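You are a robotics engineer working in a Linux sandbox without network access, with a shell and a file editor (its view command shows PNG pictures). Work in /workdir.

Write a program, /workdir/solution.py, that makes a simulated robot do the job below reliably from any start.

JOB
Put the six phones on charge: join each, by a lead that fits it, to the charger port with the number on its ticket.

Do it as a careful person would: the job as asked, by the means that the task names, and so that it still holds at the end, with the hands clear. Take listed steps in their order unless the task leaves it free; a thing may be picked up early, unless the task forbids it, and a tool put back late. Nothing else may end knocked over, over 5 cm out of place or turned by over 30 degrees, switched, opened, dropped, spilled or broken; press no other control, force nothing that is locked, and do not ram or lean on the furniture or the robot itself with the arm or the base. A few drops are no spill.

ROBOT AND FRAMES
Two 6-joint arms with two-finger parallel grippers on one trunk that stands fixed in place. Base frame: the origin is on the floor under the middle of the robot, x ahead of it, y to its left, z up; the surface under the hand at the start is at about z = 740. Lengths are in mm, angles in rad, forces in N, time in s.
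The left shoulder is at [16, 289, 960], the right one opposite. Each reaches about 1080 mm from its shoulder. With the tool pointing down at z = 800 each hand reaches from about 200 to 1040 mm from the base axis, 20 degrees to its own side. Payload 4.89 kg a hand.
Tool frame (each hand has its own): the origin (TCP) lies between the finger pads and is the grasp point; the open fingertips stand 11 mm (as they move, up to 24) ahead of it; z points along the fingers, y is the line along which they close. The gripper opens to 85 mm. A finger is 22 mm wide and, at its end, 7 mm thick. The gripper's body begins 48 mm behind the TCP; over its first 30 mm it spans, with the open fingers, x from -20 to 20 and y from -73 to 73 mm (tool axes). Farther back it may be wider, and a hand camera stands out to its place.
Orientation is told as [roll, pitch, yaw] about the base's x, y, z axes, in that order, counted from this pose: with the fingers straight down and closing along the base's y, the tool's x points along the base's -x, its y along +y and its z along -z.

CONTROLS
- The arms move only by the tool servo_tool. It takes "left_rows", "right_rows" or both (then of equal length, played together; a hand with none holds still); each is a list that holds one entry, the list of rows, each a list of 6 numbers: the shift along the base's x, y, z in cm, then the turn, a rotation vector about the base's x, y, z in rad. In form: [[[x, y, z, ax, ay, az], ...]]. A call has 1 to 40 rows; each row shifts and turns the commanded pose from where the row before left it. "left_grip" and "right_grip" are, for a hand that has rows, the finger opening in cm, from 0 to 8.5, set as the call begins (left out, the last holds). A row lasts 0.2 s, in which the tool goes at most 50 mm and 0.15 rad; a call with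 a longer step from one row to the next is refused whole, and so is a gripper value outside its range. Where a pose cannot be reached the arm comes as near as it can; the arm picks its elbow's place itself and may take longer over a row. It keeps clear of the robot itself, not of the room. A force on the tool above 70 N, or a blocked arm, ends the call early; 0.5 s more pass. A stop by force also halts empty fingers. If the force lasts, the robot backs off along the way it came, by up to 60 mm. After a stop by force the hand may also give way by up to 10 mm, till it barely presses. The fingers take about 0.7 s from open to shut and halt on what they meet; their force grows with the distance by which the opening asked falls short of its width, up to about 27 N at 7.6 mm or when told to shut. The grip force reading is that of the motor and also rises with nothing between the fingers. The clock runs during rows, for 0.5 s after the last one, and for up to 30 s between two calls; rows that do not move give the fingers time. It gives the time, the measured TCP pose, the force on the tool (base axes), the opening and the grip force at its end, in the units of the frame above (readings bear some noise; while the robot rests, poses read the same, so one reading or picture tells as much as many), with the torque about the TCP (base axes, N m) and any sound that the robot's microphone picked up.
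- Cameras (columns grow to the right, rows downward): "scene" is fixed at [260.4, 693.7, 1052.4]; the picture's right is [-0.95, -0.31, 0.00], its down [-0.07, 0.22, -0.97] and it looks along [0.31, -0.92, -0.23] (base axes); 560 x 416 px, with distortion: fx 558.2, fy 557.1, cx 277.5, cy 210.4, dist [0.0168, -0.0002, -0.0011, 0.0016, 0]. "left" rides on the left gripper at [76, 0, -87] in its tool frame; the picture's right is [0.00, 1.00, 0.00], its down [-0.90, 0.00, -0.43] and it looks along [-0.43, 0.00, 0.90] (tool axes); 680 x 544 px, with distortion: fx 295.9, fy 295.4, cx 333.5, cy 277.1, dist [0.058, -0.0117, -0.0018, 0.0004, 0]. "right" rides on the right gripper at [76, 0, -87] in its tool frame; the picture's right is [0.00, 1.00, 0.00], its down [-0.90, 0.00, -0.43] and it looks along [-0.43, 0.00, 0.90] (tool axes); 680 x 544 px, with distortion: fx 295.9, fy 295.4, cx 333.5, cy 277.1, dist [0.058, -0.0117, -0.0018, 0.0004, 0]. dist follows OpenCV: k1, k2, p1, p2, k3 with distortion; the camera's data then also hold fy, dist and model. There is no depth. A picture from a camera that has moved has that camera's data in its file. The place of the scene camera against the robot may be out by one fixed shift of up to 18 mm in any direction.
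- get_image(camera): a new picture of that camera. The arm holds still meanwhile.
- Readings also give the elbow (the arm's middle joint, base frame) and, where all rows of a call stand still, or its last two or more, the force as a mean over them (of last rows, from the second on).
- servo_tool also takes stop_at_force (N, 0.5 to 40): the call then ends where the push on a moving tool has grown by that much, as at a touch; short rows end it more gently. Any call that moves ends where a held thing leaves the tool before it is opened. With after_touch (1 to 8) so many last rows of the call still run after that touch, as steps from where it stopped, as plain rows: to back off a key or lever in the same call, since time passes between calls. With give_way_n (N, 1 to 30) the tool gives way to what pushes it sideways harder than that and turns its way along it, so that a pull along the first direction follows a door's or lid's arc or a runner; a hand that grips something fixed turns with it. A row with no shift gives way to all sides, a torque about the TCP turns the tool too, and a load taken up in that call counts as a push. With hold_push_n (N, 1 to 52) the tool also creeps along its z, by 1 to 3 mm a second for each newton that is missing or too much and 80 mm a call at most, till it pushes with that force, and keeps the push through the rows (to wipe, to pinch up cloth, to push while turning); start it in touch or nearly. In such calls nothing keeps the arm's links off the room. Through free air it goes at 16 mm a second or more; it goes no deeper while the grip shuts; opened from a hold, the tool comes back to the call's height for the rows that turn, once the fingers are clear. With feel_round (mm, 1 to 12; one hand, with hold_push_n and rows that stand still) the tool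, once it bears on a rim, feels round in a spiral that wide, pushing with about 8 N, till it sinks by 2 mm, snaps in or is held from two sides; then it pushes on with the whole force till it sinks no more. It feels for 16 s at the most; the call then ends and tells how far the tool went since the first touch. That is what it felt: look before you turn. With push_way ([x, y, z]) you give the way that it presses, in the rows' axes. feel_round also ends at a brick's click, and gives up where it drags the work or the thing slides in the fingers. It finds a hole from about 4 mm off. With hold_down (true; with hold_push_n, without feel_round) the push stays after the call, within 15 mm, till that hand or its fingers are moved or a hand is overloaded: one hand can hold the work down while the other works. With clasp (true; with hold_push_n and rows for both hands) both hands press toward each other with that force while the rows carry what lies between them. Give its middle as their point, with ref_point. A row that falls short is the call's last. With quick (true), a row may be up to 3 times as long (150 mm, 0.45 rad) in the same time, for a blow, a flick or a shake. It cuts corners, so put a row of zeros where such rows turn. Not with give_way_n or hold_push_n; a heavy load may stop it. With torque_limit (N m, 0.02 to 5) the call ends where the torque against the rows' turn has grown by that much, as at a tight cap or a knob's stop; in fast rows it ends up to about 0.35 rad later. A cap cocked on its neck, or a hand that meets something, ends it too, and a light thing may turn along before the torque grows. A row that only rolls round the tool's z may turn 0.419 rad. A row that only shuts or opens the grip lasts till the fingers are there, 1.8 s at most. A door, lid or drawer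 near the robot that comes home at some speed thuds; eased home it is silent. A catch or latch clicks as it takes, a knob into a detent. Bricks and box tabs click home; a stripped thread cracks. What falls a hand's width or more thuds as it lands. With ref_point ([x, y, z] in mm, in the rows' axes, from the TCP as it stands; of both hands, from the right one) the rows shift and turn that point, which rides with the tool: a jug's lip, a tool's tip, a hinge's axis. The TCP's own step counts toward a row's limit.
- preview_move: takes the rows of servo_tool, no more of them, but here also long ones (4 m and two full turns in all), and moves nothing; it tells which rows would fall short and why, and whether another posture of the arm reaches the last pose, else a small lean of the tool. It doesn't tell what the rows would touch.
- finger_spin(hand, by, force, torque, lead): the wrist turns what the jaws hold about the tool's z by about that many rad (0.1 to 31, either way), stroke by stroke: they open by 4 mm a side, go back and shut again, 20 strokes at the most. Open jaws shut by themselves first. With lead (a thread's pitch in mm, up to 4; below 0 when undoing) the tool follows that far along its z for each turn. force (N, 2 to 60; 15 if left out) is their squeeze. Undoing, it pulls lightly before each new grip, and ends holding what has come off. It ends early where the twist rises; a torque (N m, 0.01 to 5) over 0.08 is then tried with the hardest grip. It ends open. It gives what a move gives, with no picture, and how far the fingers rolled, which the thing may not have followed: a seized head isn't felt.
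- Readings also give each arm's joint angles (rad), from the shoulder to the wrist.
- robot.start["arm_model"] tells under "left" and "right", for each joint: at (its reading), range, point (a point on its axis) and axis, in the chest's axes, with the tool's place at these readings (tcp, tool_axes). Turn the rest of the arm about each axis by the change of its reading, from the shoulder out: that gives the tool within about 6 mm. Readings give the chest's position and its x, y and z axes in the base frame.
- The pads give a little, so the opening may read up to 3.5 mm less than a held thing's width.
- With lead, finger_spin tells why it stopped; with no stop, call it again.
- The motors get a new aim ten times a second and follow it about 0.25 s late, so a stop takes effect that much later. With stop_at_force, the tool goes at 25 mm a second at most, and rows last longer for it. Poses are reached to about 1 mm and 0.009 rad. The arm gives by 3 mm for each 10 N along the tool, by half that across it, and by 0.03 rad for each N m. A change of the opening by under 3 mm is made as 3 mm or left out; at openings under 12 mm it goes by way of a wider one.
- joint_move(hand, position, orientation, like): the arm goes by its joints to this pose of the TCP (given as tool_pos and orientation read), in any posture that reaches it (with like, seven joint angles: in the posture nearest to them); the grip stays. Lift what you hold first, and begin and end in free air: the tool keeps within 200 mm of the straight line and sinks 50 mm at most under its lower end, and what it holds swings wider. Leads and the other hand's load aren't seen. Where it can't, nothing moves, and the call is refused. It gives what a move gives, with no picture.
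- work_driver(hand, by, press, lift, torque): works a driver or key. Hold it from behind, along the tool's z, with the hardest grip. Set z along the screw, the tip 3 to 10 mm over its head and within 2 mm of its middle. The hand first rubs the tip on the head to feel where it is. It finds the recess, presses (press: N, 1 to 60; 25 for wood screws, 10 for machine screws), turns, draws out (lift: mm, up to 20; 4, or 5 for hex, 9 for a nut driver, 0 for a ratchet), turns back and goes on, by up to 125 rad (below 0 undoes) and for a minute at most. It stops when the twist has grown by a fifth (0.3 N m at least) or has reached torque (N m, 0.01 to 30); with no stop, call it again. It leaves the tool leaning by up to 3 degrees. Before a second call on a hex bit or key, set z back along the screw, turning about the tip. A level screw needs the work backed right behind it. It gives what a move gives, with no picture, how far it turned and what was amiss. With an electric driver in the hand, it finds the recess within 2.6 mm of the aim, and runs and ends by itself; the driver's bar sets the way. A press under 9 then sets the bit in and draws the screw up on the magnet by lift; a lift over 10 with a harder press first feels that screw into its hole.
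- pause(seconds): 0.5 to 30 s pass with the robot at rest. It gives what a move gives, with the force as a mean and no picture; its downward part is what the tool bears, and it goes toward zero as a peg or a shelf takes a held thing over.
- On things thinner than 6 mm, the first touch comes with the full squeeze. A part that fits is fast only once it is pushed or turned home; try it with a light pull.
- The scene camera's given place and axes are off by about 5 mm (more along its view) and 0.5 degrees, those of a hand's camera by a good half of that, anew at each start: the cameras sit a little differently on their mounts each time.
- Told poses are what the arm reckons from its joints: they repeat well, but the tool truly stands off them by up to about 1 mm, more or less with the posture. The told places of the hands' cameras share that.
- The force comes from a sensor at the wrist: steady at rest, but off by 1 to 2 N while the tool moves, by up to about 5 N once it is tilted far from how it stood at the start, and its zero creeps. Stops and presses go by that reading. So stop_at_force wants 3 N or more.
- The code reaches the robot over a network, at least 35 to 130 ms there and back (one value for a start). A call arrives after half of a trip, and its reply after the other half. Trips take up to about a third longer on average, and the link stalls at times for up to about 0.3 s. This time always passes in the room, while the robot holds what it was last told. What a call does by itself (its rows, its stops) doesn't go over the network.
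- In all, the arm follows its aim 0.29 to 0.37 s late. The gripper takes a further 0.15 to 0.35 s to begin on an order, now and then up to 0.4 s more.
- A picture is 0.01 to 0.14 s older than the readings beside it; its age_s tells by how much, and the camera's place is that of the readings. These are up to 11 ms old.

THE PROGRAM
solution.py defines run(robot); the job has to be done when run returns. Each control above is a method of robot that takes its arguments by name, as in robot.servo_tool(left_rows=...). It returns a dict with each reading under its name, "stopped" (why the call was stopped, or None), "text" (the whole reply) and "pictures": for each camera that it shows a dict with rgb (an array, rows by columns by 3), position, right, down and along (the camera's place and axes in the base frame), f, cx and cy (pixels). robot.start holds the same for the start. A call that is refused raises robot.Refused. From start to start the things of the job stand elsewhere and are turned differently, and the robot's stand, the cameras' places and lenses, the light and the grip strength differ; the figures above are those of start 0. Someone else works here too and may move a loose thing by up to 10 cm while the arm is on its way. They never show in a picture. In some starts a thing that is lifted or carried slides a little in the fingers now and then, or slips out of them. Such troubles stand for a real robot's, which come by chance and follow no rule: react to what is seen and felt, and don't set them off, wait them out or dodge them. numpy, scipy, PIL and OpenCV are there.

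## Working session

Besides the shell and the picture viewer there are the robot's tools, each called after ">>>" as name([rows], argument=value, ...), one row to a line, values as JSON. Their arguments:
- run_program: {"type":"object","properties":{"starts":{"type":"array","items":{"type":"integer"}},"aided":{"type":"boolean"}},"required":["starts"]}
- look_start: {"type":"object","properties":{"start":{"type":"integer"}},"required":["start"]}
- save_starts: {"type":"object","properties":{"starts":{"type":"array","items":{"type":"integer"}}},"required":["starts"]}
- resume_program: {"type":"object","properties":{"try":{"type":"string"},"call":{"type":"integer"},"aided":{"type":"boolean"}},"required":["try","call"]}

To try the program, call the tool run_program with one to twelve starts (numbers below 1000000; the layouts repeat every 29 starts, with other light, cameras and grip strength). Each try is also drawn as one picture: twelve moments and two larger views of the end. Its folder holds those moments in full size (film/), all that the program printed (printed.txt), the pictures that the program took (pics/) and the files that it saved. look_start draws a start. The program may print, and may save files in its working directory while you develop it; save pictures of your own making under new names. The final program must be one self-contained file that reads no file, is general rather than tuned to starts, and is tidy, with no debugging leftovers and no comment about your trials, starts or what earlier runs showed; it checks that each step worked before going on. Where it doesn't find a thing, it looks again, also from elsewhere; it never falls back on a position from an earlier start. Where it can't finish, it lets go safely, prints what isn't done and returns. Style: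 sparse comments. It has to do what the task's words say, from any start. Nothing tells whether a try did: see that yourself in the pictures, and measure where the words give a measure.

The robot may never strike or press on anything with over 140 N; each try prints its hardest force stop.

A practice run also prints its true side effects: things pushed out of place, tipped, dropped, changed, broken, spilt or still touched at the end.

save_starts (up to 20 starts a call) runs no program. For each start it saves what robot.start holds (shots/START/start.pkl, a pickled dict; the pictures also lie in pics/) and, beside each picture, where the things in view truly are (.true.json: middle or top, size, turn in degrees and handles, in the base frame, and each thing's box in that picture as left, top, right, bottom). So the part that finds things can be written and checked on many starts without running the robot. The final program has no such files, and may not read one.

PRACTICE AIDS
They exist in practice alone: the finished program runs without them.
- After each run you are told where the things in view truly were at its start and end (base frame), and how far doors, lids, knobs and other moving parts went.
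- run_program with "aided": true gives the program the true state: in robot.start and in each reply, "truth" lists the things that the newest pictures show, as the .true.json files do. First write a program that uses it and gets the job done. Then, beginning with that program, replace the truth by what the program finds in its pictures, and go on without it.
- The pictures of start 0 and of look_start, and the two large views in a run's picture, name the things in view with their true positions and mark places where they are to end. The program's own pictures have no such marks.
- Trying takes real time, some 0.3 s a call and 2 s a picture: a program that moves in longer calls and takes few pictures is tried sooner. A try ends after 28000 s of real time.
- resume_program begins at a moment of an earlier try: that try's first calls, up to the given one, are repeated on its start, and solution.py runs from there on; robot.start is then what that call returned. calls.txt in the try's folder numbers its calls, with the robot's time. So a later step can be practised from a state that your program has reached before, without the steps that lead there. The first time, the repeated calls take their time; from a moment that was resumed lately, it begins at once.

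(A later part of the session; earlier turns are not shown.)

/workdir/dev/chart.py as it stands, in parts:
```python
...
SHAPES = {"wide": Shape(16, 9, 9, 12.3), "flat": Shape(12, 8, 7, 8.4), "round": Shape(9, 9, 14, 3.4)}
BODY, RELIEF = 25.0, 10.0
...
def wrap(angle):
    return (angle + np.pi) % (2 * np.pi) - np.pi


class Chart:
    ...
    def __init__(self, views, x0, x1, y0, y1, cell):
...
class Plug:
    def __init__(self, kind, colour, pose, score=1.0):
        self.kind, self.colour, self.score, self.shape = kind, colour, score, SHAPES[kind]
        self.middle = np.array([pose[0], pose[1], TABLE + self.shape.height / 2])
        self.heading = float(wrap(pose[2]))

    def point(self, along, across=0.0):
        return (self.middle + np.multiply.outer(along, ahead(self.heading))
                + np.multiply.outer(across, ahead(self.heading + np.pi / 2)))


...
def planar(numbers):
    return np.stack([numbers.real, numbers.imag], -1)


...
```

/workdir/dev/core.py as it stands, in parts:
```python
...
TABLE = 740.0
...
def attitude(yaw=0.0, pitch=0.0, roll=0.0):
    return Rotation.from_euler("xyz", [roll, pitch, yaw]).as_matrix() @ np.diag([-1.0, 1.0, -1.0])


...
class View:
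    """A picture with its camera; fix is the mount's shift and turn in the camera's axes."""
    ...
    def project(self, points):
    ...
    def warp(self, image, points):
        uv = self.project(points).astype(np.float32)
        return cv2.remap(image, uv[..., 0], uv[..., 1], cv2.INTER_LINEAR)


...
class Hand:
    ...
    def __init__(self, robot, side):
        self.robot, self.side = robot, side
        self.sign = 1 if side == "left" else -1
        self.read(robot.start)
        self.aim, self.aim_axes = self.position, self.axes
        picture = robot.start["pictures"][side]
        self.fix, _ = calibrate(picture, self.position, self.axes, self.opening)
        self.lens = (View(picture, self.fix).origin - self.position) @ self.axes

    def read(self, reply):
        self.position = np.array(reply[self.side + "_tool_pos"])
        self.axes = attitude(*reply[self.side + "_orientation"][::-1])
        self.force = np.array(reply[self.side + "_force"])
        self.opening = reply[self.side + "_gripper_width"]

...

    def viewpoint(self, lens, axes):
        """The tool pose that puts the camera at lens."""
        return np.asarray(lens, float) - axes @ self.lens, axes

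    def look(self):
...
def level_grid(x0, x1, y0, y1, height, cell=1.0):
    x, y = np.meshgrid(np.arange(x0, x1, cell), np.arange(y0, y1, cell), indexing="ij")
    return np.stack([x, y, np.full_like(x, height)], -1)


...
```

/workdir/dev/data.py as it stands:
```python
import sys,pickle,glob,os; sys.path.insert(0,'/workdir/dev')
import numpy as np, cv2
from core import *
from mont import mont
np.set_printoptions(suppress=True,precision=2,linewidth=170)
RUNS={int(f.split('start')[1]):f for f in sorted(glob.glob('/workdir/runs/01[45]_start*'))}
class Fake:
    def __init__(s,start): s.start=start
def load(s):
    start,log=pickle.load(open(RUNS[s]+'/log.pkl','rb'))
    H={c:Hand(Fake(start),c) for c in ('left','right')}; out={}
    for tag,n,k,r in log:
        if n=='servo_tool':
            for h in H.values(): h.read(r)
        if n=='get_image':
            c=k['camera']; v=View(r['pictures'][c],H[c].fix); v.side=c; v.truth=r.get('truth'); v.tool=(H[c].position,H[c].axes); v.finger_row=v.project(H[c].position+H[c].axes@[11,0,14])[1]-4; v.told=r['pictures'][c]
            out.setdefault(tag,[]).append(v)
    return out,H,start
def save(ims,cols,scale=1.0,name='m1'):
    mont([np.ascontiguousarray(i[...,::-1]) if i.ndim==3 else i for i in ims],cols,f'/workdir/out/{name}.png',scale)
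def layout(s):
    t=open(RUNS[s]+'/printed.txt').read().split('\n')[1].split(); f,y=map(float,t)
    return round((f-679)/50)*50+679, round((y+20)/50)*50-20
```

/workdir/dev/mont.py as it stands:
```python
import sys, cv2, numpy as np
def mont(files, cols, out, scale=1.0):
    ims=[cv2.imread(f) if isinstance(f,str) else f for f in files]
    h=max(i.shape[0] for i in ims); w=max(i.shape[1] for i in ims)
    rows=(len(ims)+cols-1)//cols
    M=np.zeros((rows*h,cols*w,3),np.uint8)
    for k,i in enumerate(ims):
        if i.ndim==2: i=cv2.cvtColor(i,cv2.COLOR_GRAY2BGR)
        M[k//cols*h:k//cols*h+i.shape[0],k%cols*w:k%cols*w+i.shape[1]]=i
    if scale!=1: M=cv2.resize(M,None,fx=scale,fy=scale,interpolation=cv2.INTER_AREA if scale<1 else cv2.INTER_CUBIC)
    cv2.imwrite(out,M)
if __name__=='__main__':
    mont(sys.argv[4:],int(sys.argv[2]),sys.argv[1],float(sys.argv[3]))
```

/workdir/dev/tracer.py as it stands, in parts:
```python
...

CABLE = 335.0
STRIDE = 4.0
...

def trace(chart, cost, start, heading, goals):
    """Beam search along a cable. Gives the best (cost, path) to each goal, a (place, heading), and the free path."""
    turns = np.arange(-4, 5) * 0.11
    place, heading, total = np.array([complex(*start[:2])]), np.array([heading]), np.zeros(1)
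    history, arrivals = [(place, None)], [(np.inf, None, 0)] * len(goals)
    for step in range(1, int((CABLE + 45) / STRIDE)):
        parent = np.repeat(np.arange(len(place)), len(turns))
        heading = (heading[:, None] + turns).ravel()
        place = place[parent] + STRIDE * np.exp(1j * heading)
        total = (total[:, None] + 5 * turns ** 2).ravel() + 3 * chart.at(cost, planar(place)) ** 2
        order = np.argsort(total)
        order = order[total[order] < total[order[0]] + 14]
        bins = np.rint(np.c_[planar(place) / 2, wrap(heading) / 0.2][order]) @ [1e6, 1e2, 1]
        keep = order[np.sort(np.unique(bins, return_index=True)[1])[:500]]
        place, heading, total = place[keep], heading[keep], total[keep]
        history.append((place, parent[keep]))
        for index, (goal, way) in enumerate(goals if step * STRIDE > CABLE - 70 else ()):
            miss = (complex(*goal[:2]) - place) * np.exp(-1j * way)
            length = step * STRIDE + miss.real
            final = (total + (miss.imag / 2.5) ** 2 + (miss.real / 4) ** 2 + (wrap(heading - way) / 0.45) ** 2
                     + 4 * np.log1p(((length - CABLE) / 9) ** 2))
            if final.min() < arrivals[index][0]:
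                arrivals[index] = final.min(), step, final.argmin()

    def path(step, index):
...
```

View /workdir/start0/pics/000_left.png

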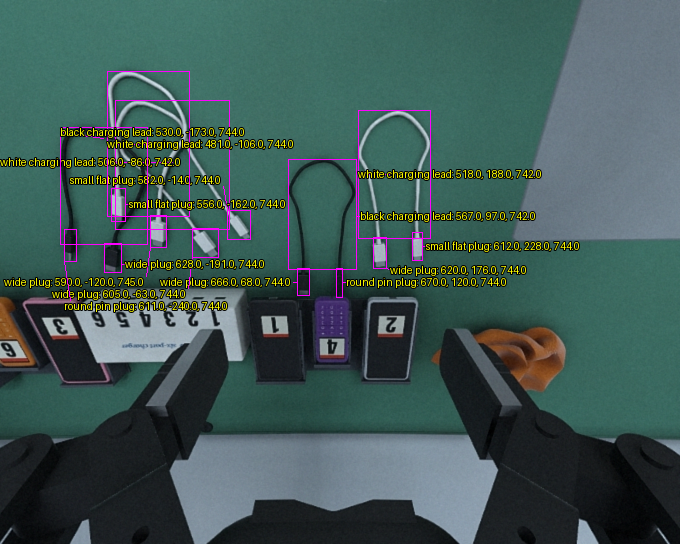

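```bash
cd /workdir/dev; cat > t7.py <<'E'
from data import *
from tracer import *
ims=[]
for s in sorted(RUNS):
    V,H,st=load(s); face,yc=layout(s)
    g=level_grid(face-330,face+50,yc-520,yc+480,744.5,1.0)
    im=np.zeros(g.shape,np.uint8)
    for i,sg in ((0,1),(1,-1)):
        for v in (V['near'][i],V['far'][i]):
            uv=v.project(g); ok=(uv>3).all(2)&(uv[...,0]<676)&(uv[...,1]<v.finger_row)&(sg*(g[...,1]-yc)>=0)
            im[ok]=v.warp(v.rgb,g)[ok]
    im=np.ascontiguousarray(im[::-1,::-1]); im=np.clip(im*(110/np.median(im[...,1])),0,255).astype(np.uint8)
    cv2.putText(im,f'{s} {face} {yc}',(10,370),0,1,(255,255,0),2); ims.append(im)
save(ims[:8],2,.9,'m1'); save(ims[8:],2,.9,'m2')
E
python t7.py
```

```text
(no output)
```

View /workdir/out/m1.png

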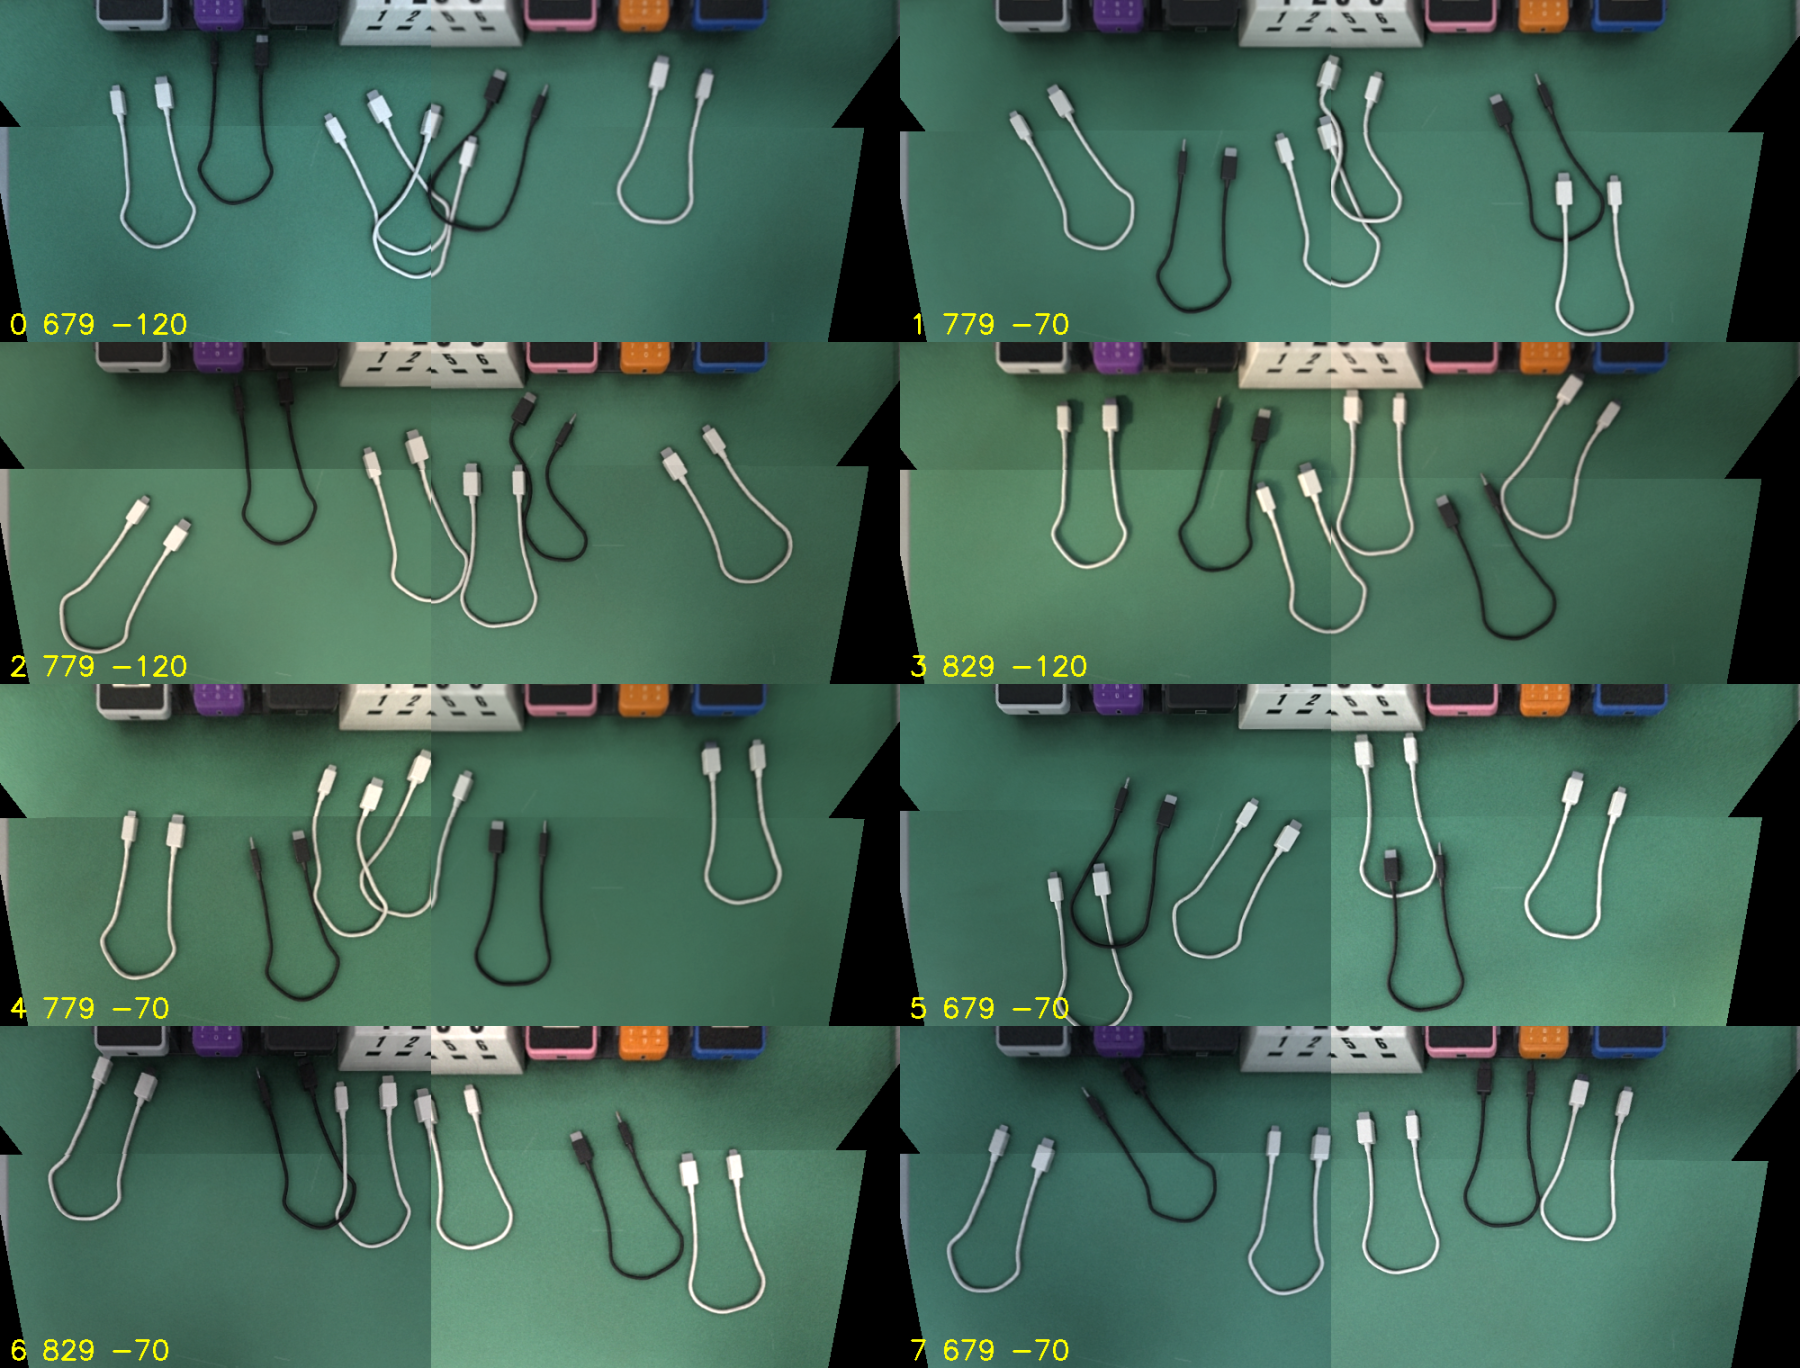

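View /workdir/out/m2.png

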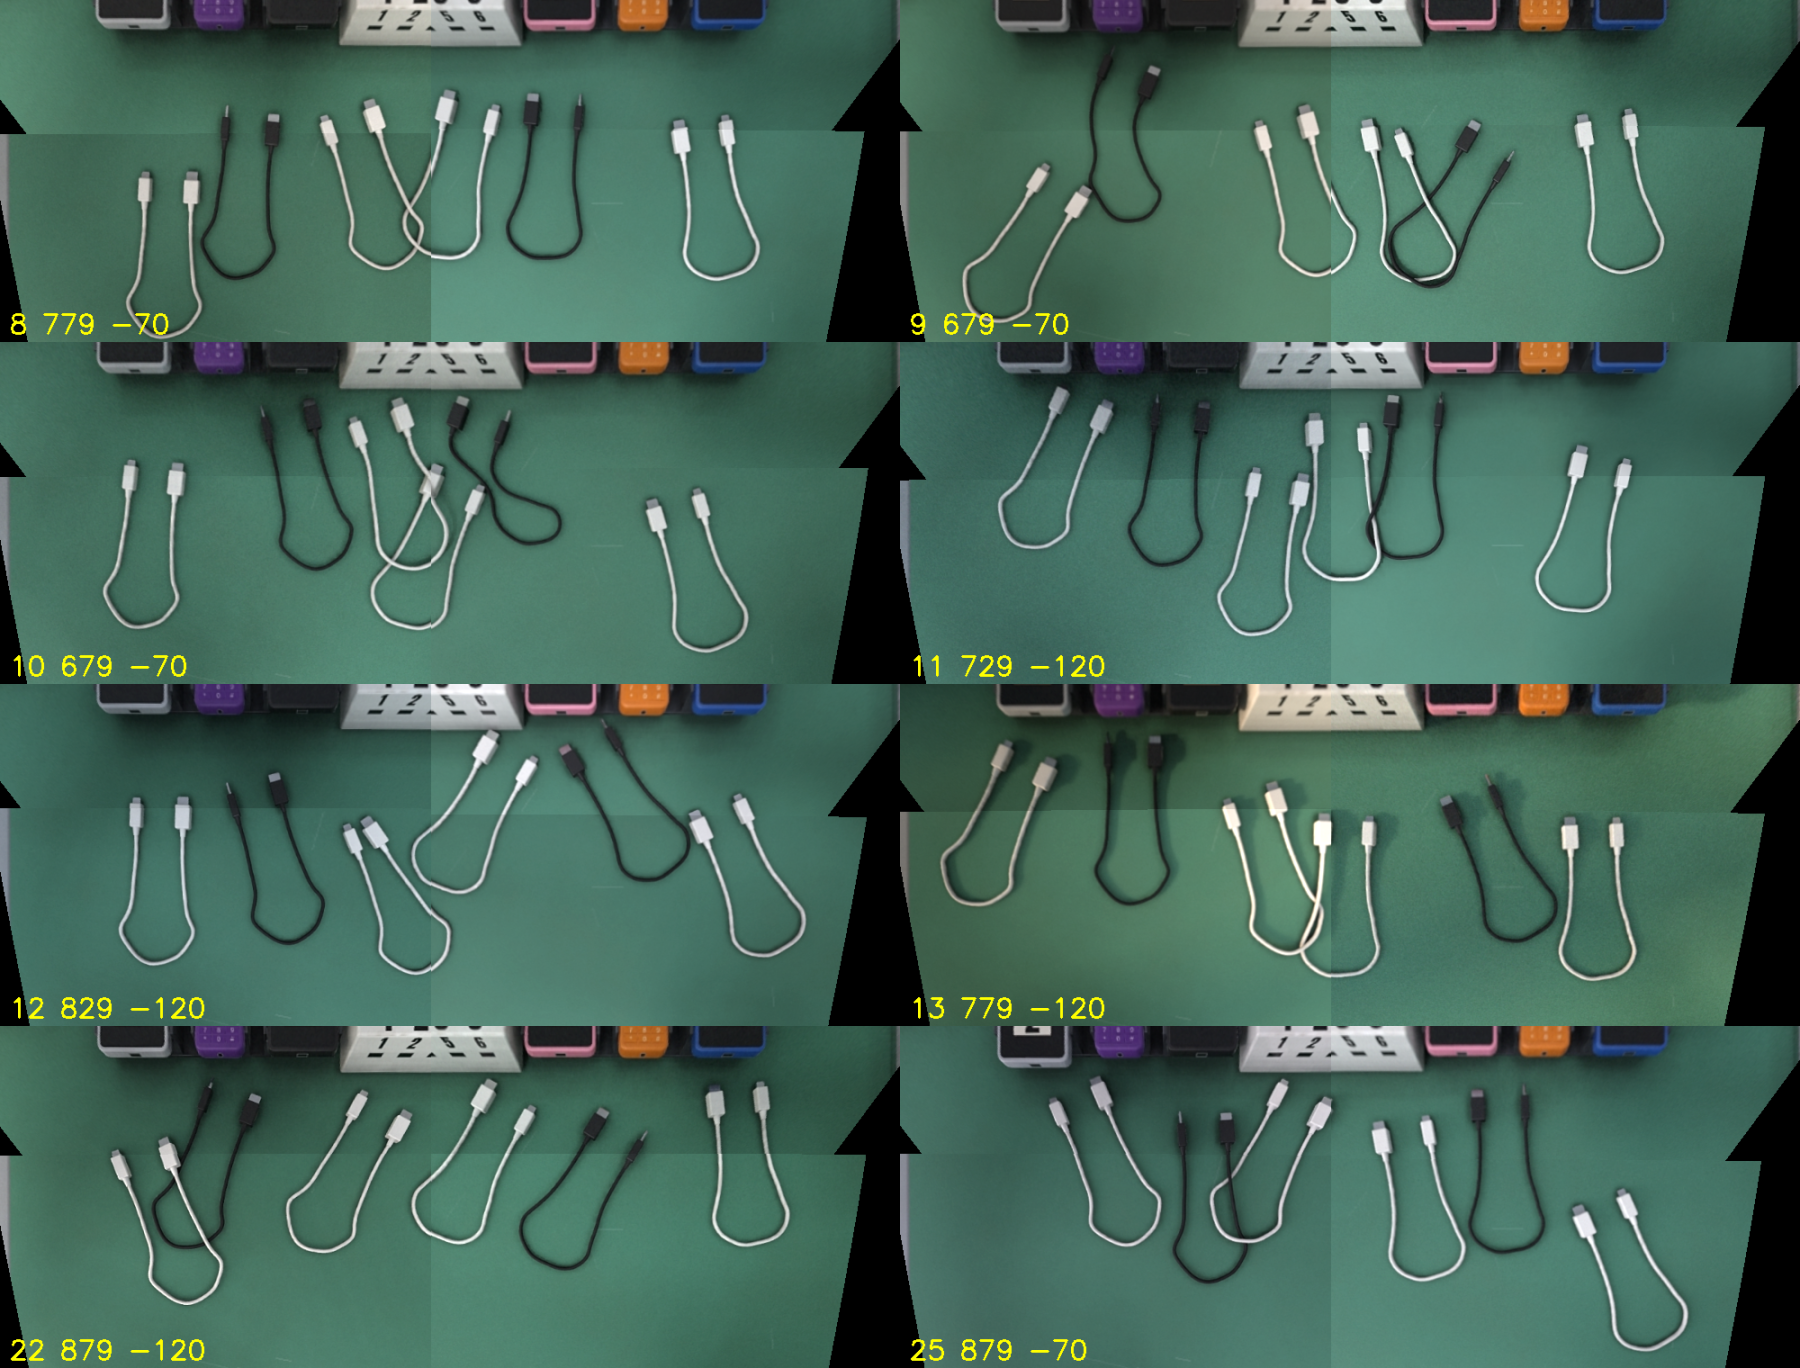

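```bash
cd /workdir; df -h /workdir | tail -1; du -sh runs; ls runs/015_start0/pics | head -12; ls runs/015_start0/pics | wc -l; head -8 runs/015_start0/calls.txt | cut -c1-250; cat dev/t4.py dev/t5.py; ls shots | wc -l
```

```text
/dev/vda        252G  2.5G   79G   3% /
929M	runs
000_left.json
000_left.png
000_right.json
000_right.png
000_scene.json
000_scene.png
002_left.json
002_left.png
005_left.json
005_left.png
006_right.json
006_right.png
66
1 2.7 s servo_tool
2 2.8 s get_image
3 5.1 s servo_tool
4 5.2 s get_image
5 5.2 s get_image
6 7.2 s servo_tool
7 7.3 s get_image
8 7.3 s get_image
from data import *
from fixture import *
import time
for s in sorted(RUNS):
    V,H,st=load(s); face,yc=layout(s); f0,y0=find_charger(V['over'][0]); t=time.time()
    l=find_digits(V['top'][0],f0,y0+105,y0+380,778); r=find_digits(V['top'][1],f0,y0-380,y0-105,778); c=find_digits(V['top'][2],f0,y0-105,y0+105,796)
    if len(l)!=3 or len(r)!=3 or len(c)!=6: print(s,'FAIL',len(l),len(r),len(c)); continue
    M=np.array([[a[1]@b[1] for b in c] for a in l+r]); S=np.sort(M,1)
    print(s,M.argmax(1)+1,'min',S[:,-1].min().round(2),'margin',(S[:,-1]-S[:,-2]).min().round(2))
    continue
    for side,ph,ports in (('left',l,c[:5]),('right',r,c[1:])):
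        vs=[v for v in V['front'] if v.side==side]
        o=[find_socket(vs,np.array([f0,y,772]),['flat','round']) for y,_ in ph]+[find_socket(vs,np.array([f0,y,772]),['wide']) for y,_ in ports]
        P=np.array([a[0] for a in o])-[face,yc,772]; P[:,1]-=[315.5,230,148,75,45,15,-15,-45] if side=='left' else [-148,-230,-315.5,45,15,-15,-45,-75]
        print('  ',''.join(a[1][0] for a in o),'x',P[:,0].round(1),'y',P[:,1].round(1),'z',P[:,2].round(1),round(min(a[2] for a in o),2))
print(time.time()-t)
from data import *
from chart import *
import time
K={'w':'wide','s':'flat','r':'round'}
def tp(t):
    k=K[t['name'][0]]; a=np.radians(t['yaw']+90); return Plug(k,'',[*(np.array(t['centre'])-ahead(a)*(SHAPES[k].nose-10)/2)[:2],a])
IM=[];E1=[];E2=[]
for s in sorted(RUNS):
    V,H,st=load(s); face,yc=layout(s); t0=time.time(); F=[]; C=[]
    for i,sg in ((0,1),(1,-1)):
        c=Chart([V['far'][i],V['near'][i]],face-400,face+40,yc+sg*190-330,yc+sg*190+330,1.0)
        ok=lambda c:(c.grid[...,0]<face+np.where(abs(c.grid[...,1]-yc)<105,-4,12)); F+=find_plugs(c,ok(c)&(sg*(c.grid[...,1]-yc)>-20)&(abs(c.grid[...,1]-yc)<470)); C.append(c)
    A=sorted(F,key=lambda p:-p.score); F=distinct(A); dt=time.time()-t0
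    T=[t for t in st['truth'] if 'plug' in t['name']]
    T=[tp(t) for t in [t for t in T if t['centre'][1]>yc+30]+[t for t in T if not t['centre'][1]>yc+30]]
    bad=[];cs=[];mg=[]
    for t,v in zip(T,V['close']):
        p=min(F,key=lambda p:np.linalg.norm(p.middle-t.middle)); e=np.r_[(p.middle-t.middle)@t.point(np.array([1,0]),np.array([0,1])).T-(p.middle-t.middle)@t.middle,np.degrees(wrap(p.heading-t.heading))]; E1.append(e)
        if p.kind!=t.kind or abs(e).max()>4: bad.append((t.kind,p.kind,e))
        alt=[q.score for q in A if np.linalg.norm(q.middle-p.middle)<10 and (q.kind!=p.kind or abs(wrap(q.heading-p.heading))>.3)]; mg.append(p.score-max(alt+[0]))
        x,y=t.middle[:2]; c=Chart([v],x-60,x+60,y-60,y+60,.5)
        p=min(distinct(find_plugs(c,ok(c))),key=lambda p:np.linalg.norm(p.middle-t.middle)); e=np.r_[(p.middle-t.middle)@ahead(t.heading),(p.middle-t.middle)@ahead(t.heading+np.pi/2),np.degrees(wrap(p.heading-t.heading))]; E2.append(e); cs.append(p.score)
        if p.kind!=t.kind or abs(e).max()>3: bad.append(('close',t.kind,p.kind,e))
    for p in F[11:13]:
        c=C[int(p.middle[1]<yc)]; g=level_grid(p.middle[0]-35,p.middle[0]+35,p.middle[1]-35,p.middle[1]+35,0,.33)
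        w,b=c.at(c.white,g),c.at(c.black,g); im=(np.dstack([w+.0*b,w+.4*b,w+b]).clip(0,1)*255).astype(np.uint8)
        for a in (-12,0,12,16,20): cv2.circle(im,tuple(int(k) for k in ((p.point(a)-g[0,0])[:2]/.33)[::-1]),2,(255,0,0),-1)
        im=im[::-1,::-1].copy(); cv2.putText(im,f'{s} {p.kind} {p.score:.2f}',(2,14),0,.5,(255,255,0)); IM.append(im)
    print(s,len(T),'12th',np.array([p.score for p in F])[9:14],'margin',round(min(mg),2),'close',round(min(cs),2),round(dt,1),bad)
print(np.mean(E1,0),np.std(E1,0),np.mean(E2,0),np.std(E2,0))
save(IM,8,1)
32
```

```bash
cd /workdir/dev; python - <<'E'
import re
s=open('tracer.py').read()
s=s.replace("CABLE = 335.0","CABLE = 330.0")
s=s.replace('''def trace(chart, cost, start, heading, goals):
    """Beam search along a cable. Gives the best (cost, path) to each goal, a (place, heading), and the free path."""
    turns = np.arange(-4, 5) * 0.11
    place, heading, total = np.array([complex(*start[:2])]), np.array([heading]), np.zeros(1)
    history, arrivals = [(place, None)], [(np.inf, None, 0)] * len(goals)
''','''def trace(chart, cost, plug, goals=()):
    """Beam search along a plug's cable: the cost of its ending in each of the goals, and its first stretch."""
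    turns = np.arange(-4, 5) * 0.11
    place, heading, total = np.array([complex(*plug.tail[:2])]), np.array([plug.heading + np.pi]), np.zeros(1)
    history, arrivals = [(place, None)], np.full(len(goals), np.inf)
''')
s=s[:s.index("        for index, (goal, way)")]+'''        for index, goal in enumerate(goals if step * STRIDE > CABLE - 70 else ()):
            miss = (complex(*goal.tail[:2]) - place) * np.exp(-1j * goal.heading)
            hanging = 6 * bool(plug.socket or goal.socket)
            excess = (step * STRIDE + miss.real - CABLE - hanging) / (6 + hanging)
            final = (total + (miss.imag / 2.5) ** 2 + (miss.real / 4) ** 2 + (wrap(heading - goal.heading) / 0.45) ** 2
                     + 4 * np.log1p(excess ** 2))
            arrivals[index] = min(arrivals[index], final.min())
    path, index = [], 0
    for places, parents in history[45:0:-1]:
        path.append(places[index])
        index = parents[index]
    return arrivals, planar(np.array(path[::-1]))
'''
open('tracer.py','w').write(s)
s=open('chart.py').read()
s=s.replace('''    def __init__(self, kind, colour, pose, score=1.0):
        self.kind, self.colour, self.score, self.shape = kind, colour, score, SHAPES[kind]
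        self.middle = np.array([pose[0], pose[1], TABLE + self.shape.height / 2])
        self.heading = float(wrap(pose[2]))
''','''    def __init__(self, kind, colour, pose, score=1.0, socket=None):
        self.kind, self.colour, self.score, self.socket, self.shape = kind, colour, score, socket, SHAPES[kind]
        self.middle = np.array([pose[0], pose[1], TABLE + self.shape.height / 2])
        self.heading = float(wrap(pose[2]))
        self.tail, self.tip = self.point(-BODY / 2 - RELIEF), self.point(BODY / 2 + self.shape.nose)
''')
open('chart.py','w').write(s)
s=open('core.py').read()
s=s.replace('''        self.lens = (View(picture, self.fix).origin - self.position) @ self.axes
''','''        self.lens = (View(picture, self.fix).origin - self.position) @ self.axes
        self.base = np.add(robot.start["chest position"], robot.start["arm_model"][side]["point"][0])
        self.park = np.array([480.0, 380 * self.sign, 1120]), attitude()
        self.wall = -np.inf
''')
s=s.replace('''    def viewpoint(self, lens, axes):
        """The tool pose that puts the camera at lens."""
        return np.asarray(lens, float) - axes @ self.lens, axes
''','''    def room(self, position, axes):
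        """What the arm has to spare at this pose, in reach and toward the side wall."""
        wrist = position - 242 * axes[:, 2] - self.base
        bearing = np.arctan2(wrist[1], wrist[0]) + self.sign * np.arcsin(134 / max(np.hypot(*wrist[:2]), 134))
        inward = self.sign * np.array([np.sin(bearing), -np.cos(bearing), 0])
        forward = self.sign * np.cross(inward, axes[:, 2])
        forearm_end = wrist - 100 * forward / np.linalg.norm(forward) - 127 * inward
        return min(800 - np.linalg.norm(forearm_end), self.base[1] + forearm_end[1] - self.wall - 80)

    def viewpoint(self, lens, axes):
        """The tool pose that puts the camera at lens, or as near to it as the arm has room for."""
        position = np.asarray(lens, float) - axes @ self.lens
        for _ in range(40):
            if self.room(position, axes) < 0:
                position[:2] += 0.02 * ([500, 150 * self.sign] - position[:2])
        return position, axes
''')
open('core.py','w').write(s)
E
cat > t8.py <<'E'
from data import *
V,H,st=load(0); L,R=H['left'],H['right']
for h in (L,R):
    m=st['arm_model'][h.side]; p=np.array(m['point'][4]); print(h.room(np.array(st[h.side+'_tool_pos']),attitude()),800-np.linalg.norm(p-m['point'][0]))
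for s in sorted(RUNS):
    st,log=pickle.load(open(RUNS[s]+'/log.pkl','rb')); face,yc=layout(s); R.wall=yc-520; o=[]
    for tag,n,k,r in log:
        if n=='servo_tool':
            for h in (L,R):
                if h.side+'_rows' in k: h.read(r); o.append((round(h.room(h.position,h.axes)),tag,h.side))
    print(s,face,yc,sorted(o)[:3])
A=attitude(0,-.35)
for face in (779,829,879):
  for yc in (-70,-120,-170):
    R.wall=yc-520
    print(face,yc,[round(L.room(np.array([face-20,yc+y,794]),A)) for y in (75,45,15,-15)],[round(R.room(np.array([face-20,yc+y,794]),A)) for y in (75,15,-315)],[round(R.room(np.array([face-60,yc+y,766]),A)) for y in (250,150,-340,-372)])
E
python t8.py; grep -h -i "side eff\|touch" ../runs/015_start0/*.txt | head
```

```text
231.74943419805595 231.7162152586087
273.4137055051351 273.72491033680876
0 679 -120 [(31, 'front', 'right'), (78, 'top', 'right'), (79, 'over', 'right')]
1 779 -70 [(13, 'front', 'right'), (29, 'over', 'right'), (29, 'top', 'right')]
2 779 -120 [(23, 'front', 'right'), (70, 'front', 'left'), (78, 'top', 'right')]
3 829 -120 [(24, 'front', 'right'), (36, 'front', 'left'), (70, 'far', 'left')]
4 779 -70 [(15, 'front', 'right'), (28, 'top', 'right'), (29, 'over', 'right')]
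5 679 -70 [(19, 'front', 'right'), (28, 'top', 'right'), (29, 'over', 'right')]
6 829 -70 [(13, 'front', 'right'), (29, 'over', 'right'), (30, 'top', 'right')]
7 679 -70 [(17, 'front', 'right'), (29, 'over', 'right'), (29, 'top', 'right')]
8 779 -70 [(15, 'front', 'right'), (29, 'over', 'right'), (29, 'top', 'right')]
9 679 -70 [(17, 'front', 'right'), (28, 'top', 'right'), (29, 'over', 'right')]
10 679 -70 [(16, 'front', 'right'), (29, 'over', 'right'), (29, 'top', 'right')]
11 729 -120 [(27, 'front', 'right'), (79, 'over', 'right'), (79, 'top', 'right')]
12 829 -120 [(22, 'front', 'right'), (38, 'front', 'left'), (65, 'far', 'left')]
13 779 -120 [(25, 'front', 'right'), (68, 'front', 'left'), (79, 'over', 'right')]
22 879 -120 [(1, 'front', 'left'), (19, 'front', 'right'), (25, 'far', 'left')]
25 879 -70 [(12, 'front', 'right'), (29, 'top', 'right'), (30, 'over', 'right')]
779 -70 [164, 146, 128, 109] [158, 191, 15] [75, 145, -4, -29]
779 -120 [134, 116, 97, 77] [185, 215, 24] [111, 177, 7, -18]
779 -170 [103, 83, 63, 42] [210, 236, 35] [145, 207, 18, -7]
829 -70 [121, 105, 87, 70] [116, 146, 13] [39, 105, -6, -32]
829 -120 [93, 76, 57, 38] [141, 169, 22] [73, 136, 4, -22]
829 -170 [63, 45, 25, 5] [165, 189, 31] [105, 164, 14, -11]
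879 -70 [77, 62, 46, 29] [72, 101, 12] [2, 65, -8, -34]
879 -120 [51, 34, 17, -1] [97, 123, 20] [34, 94, 1, -25]
879 -170 [23, 5, -14, -33] [119, 142, 29] [65, 121, 11, -16]
```

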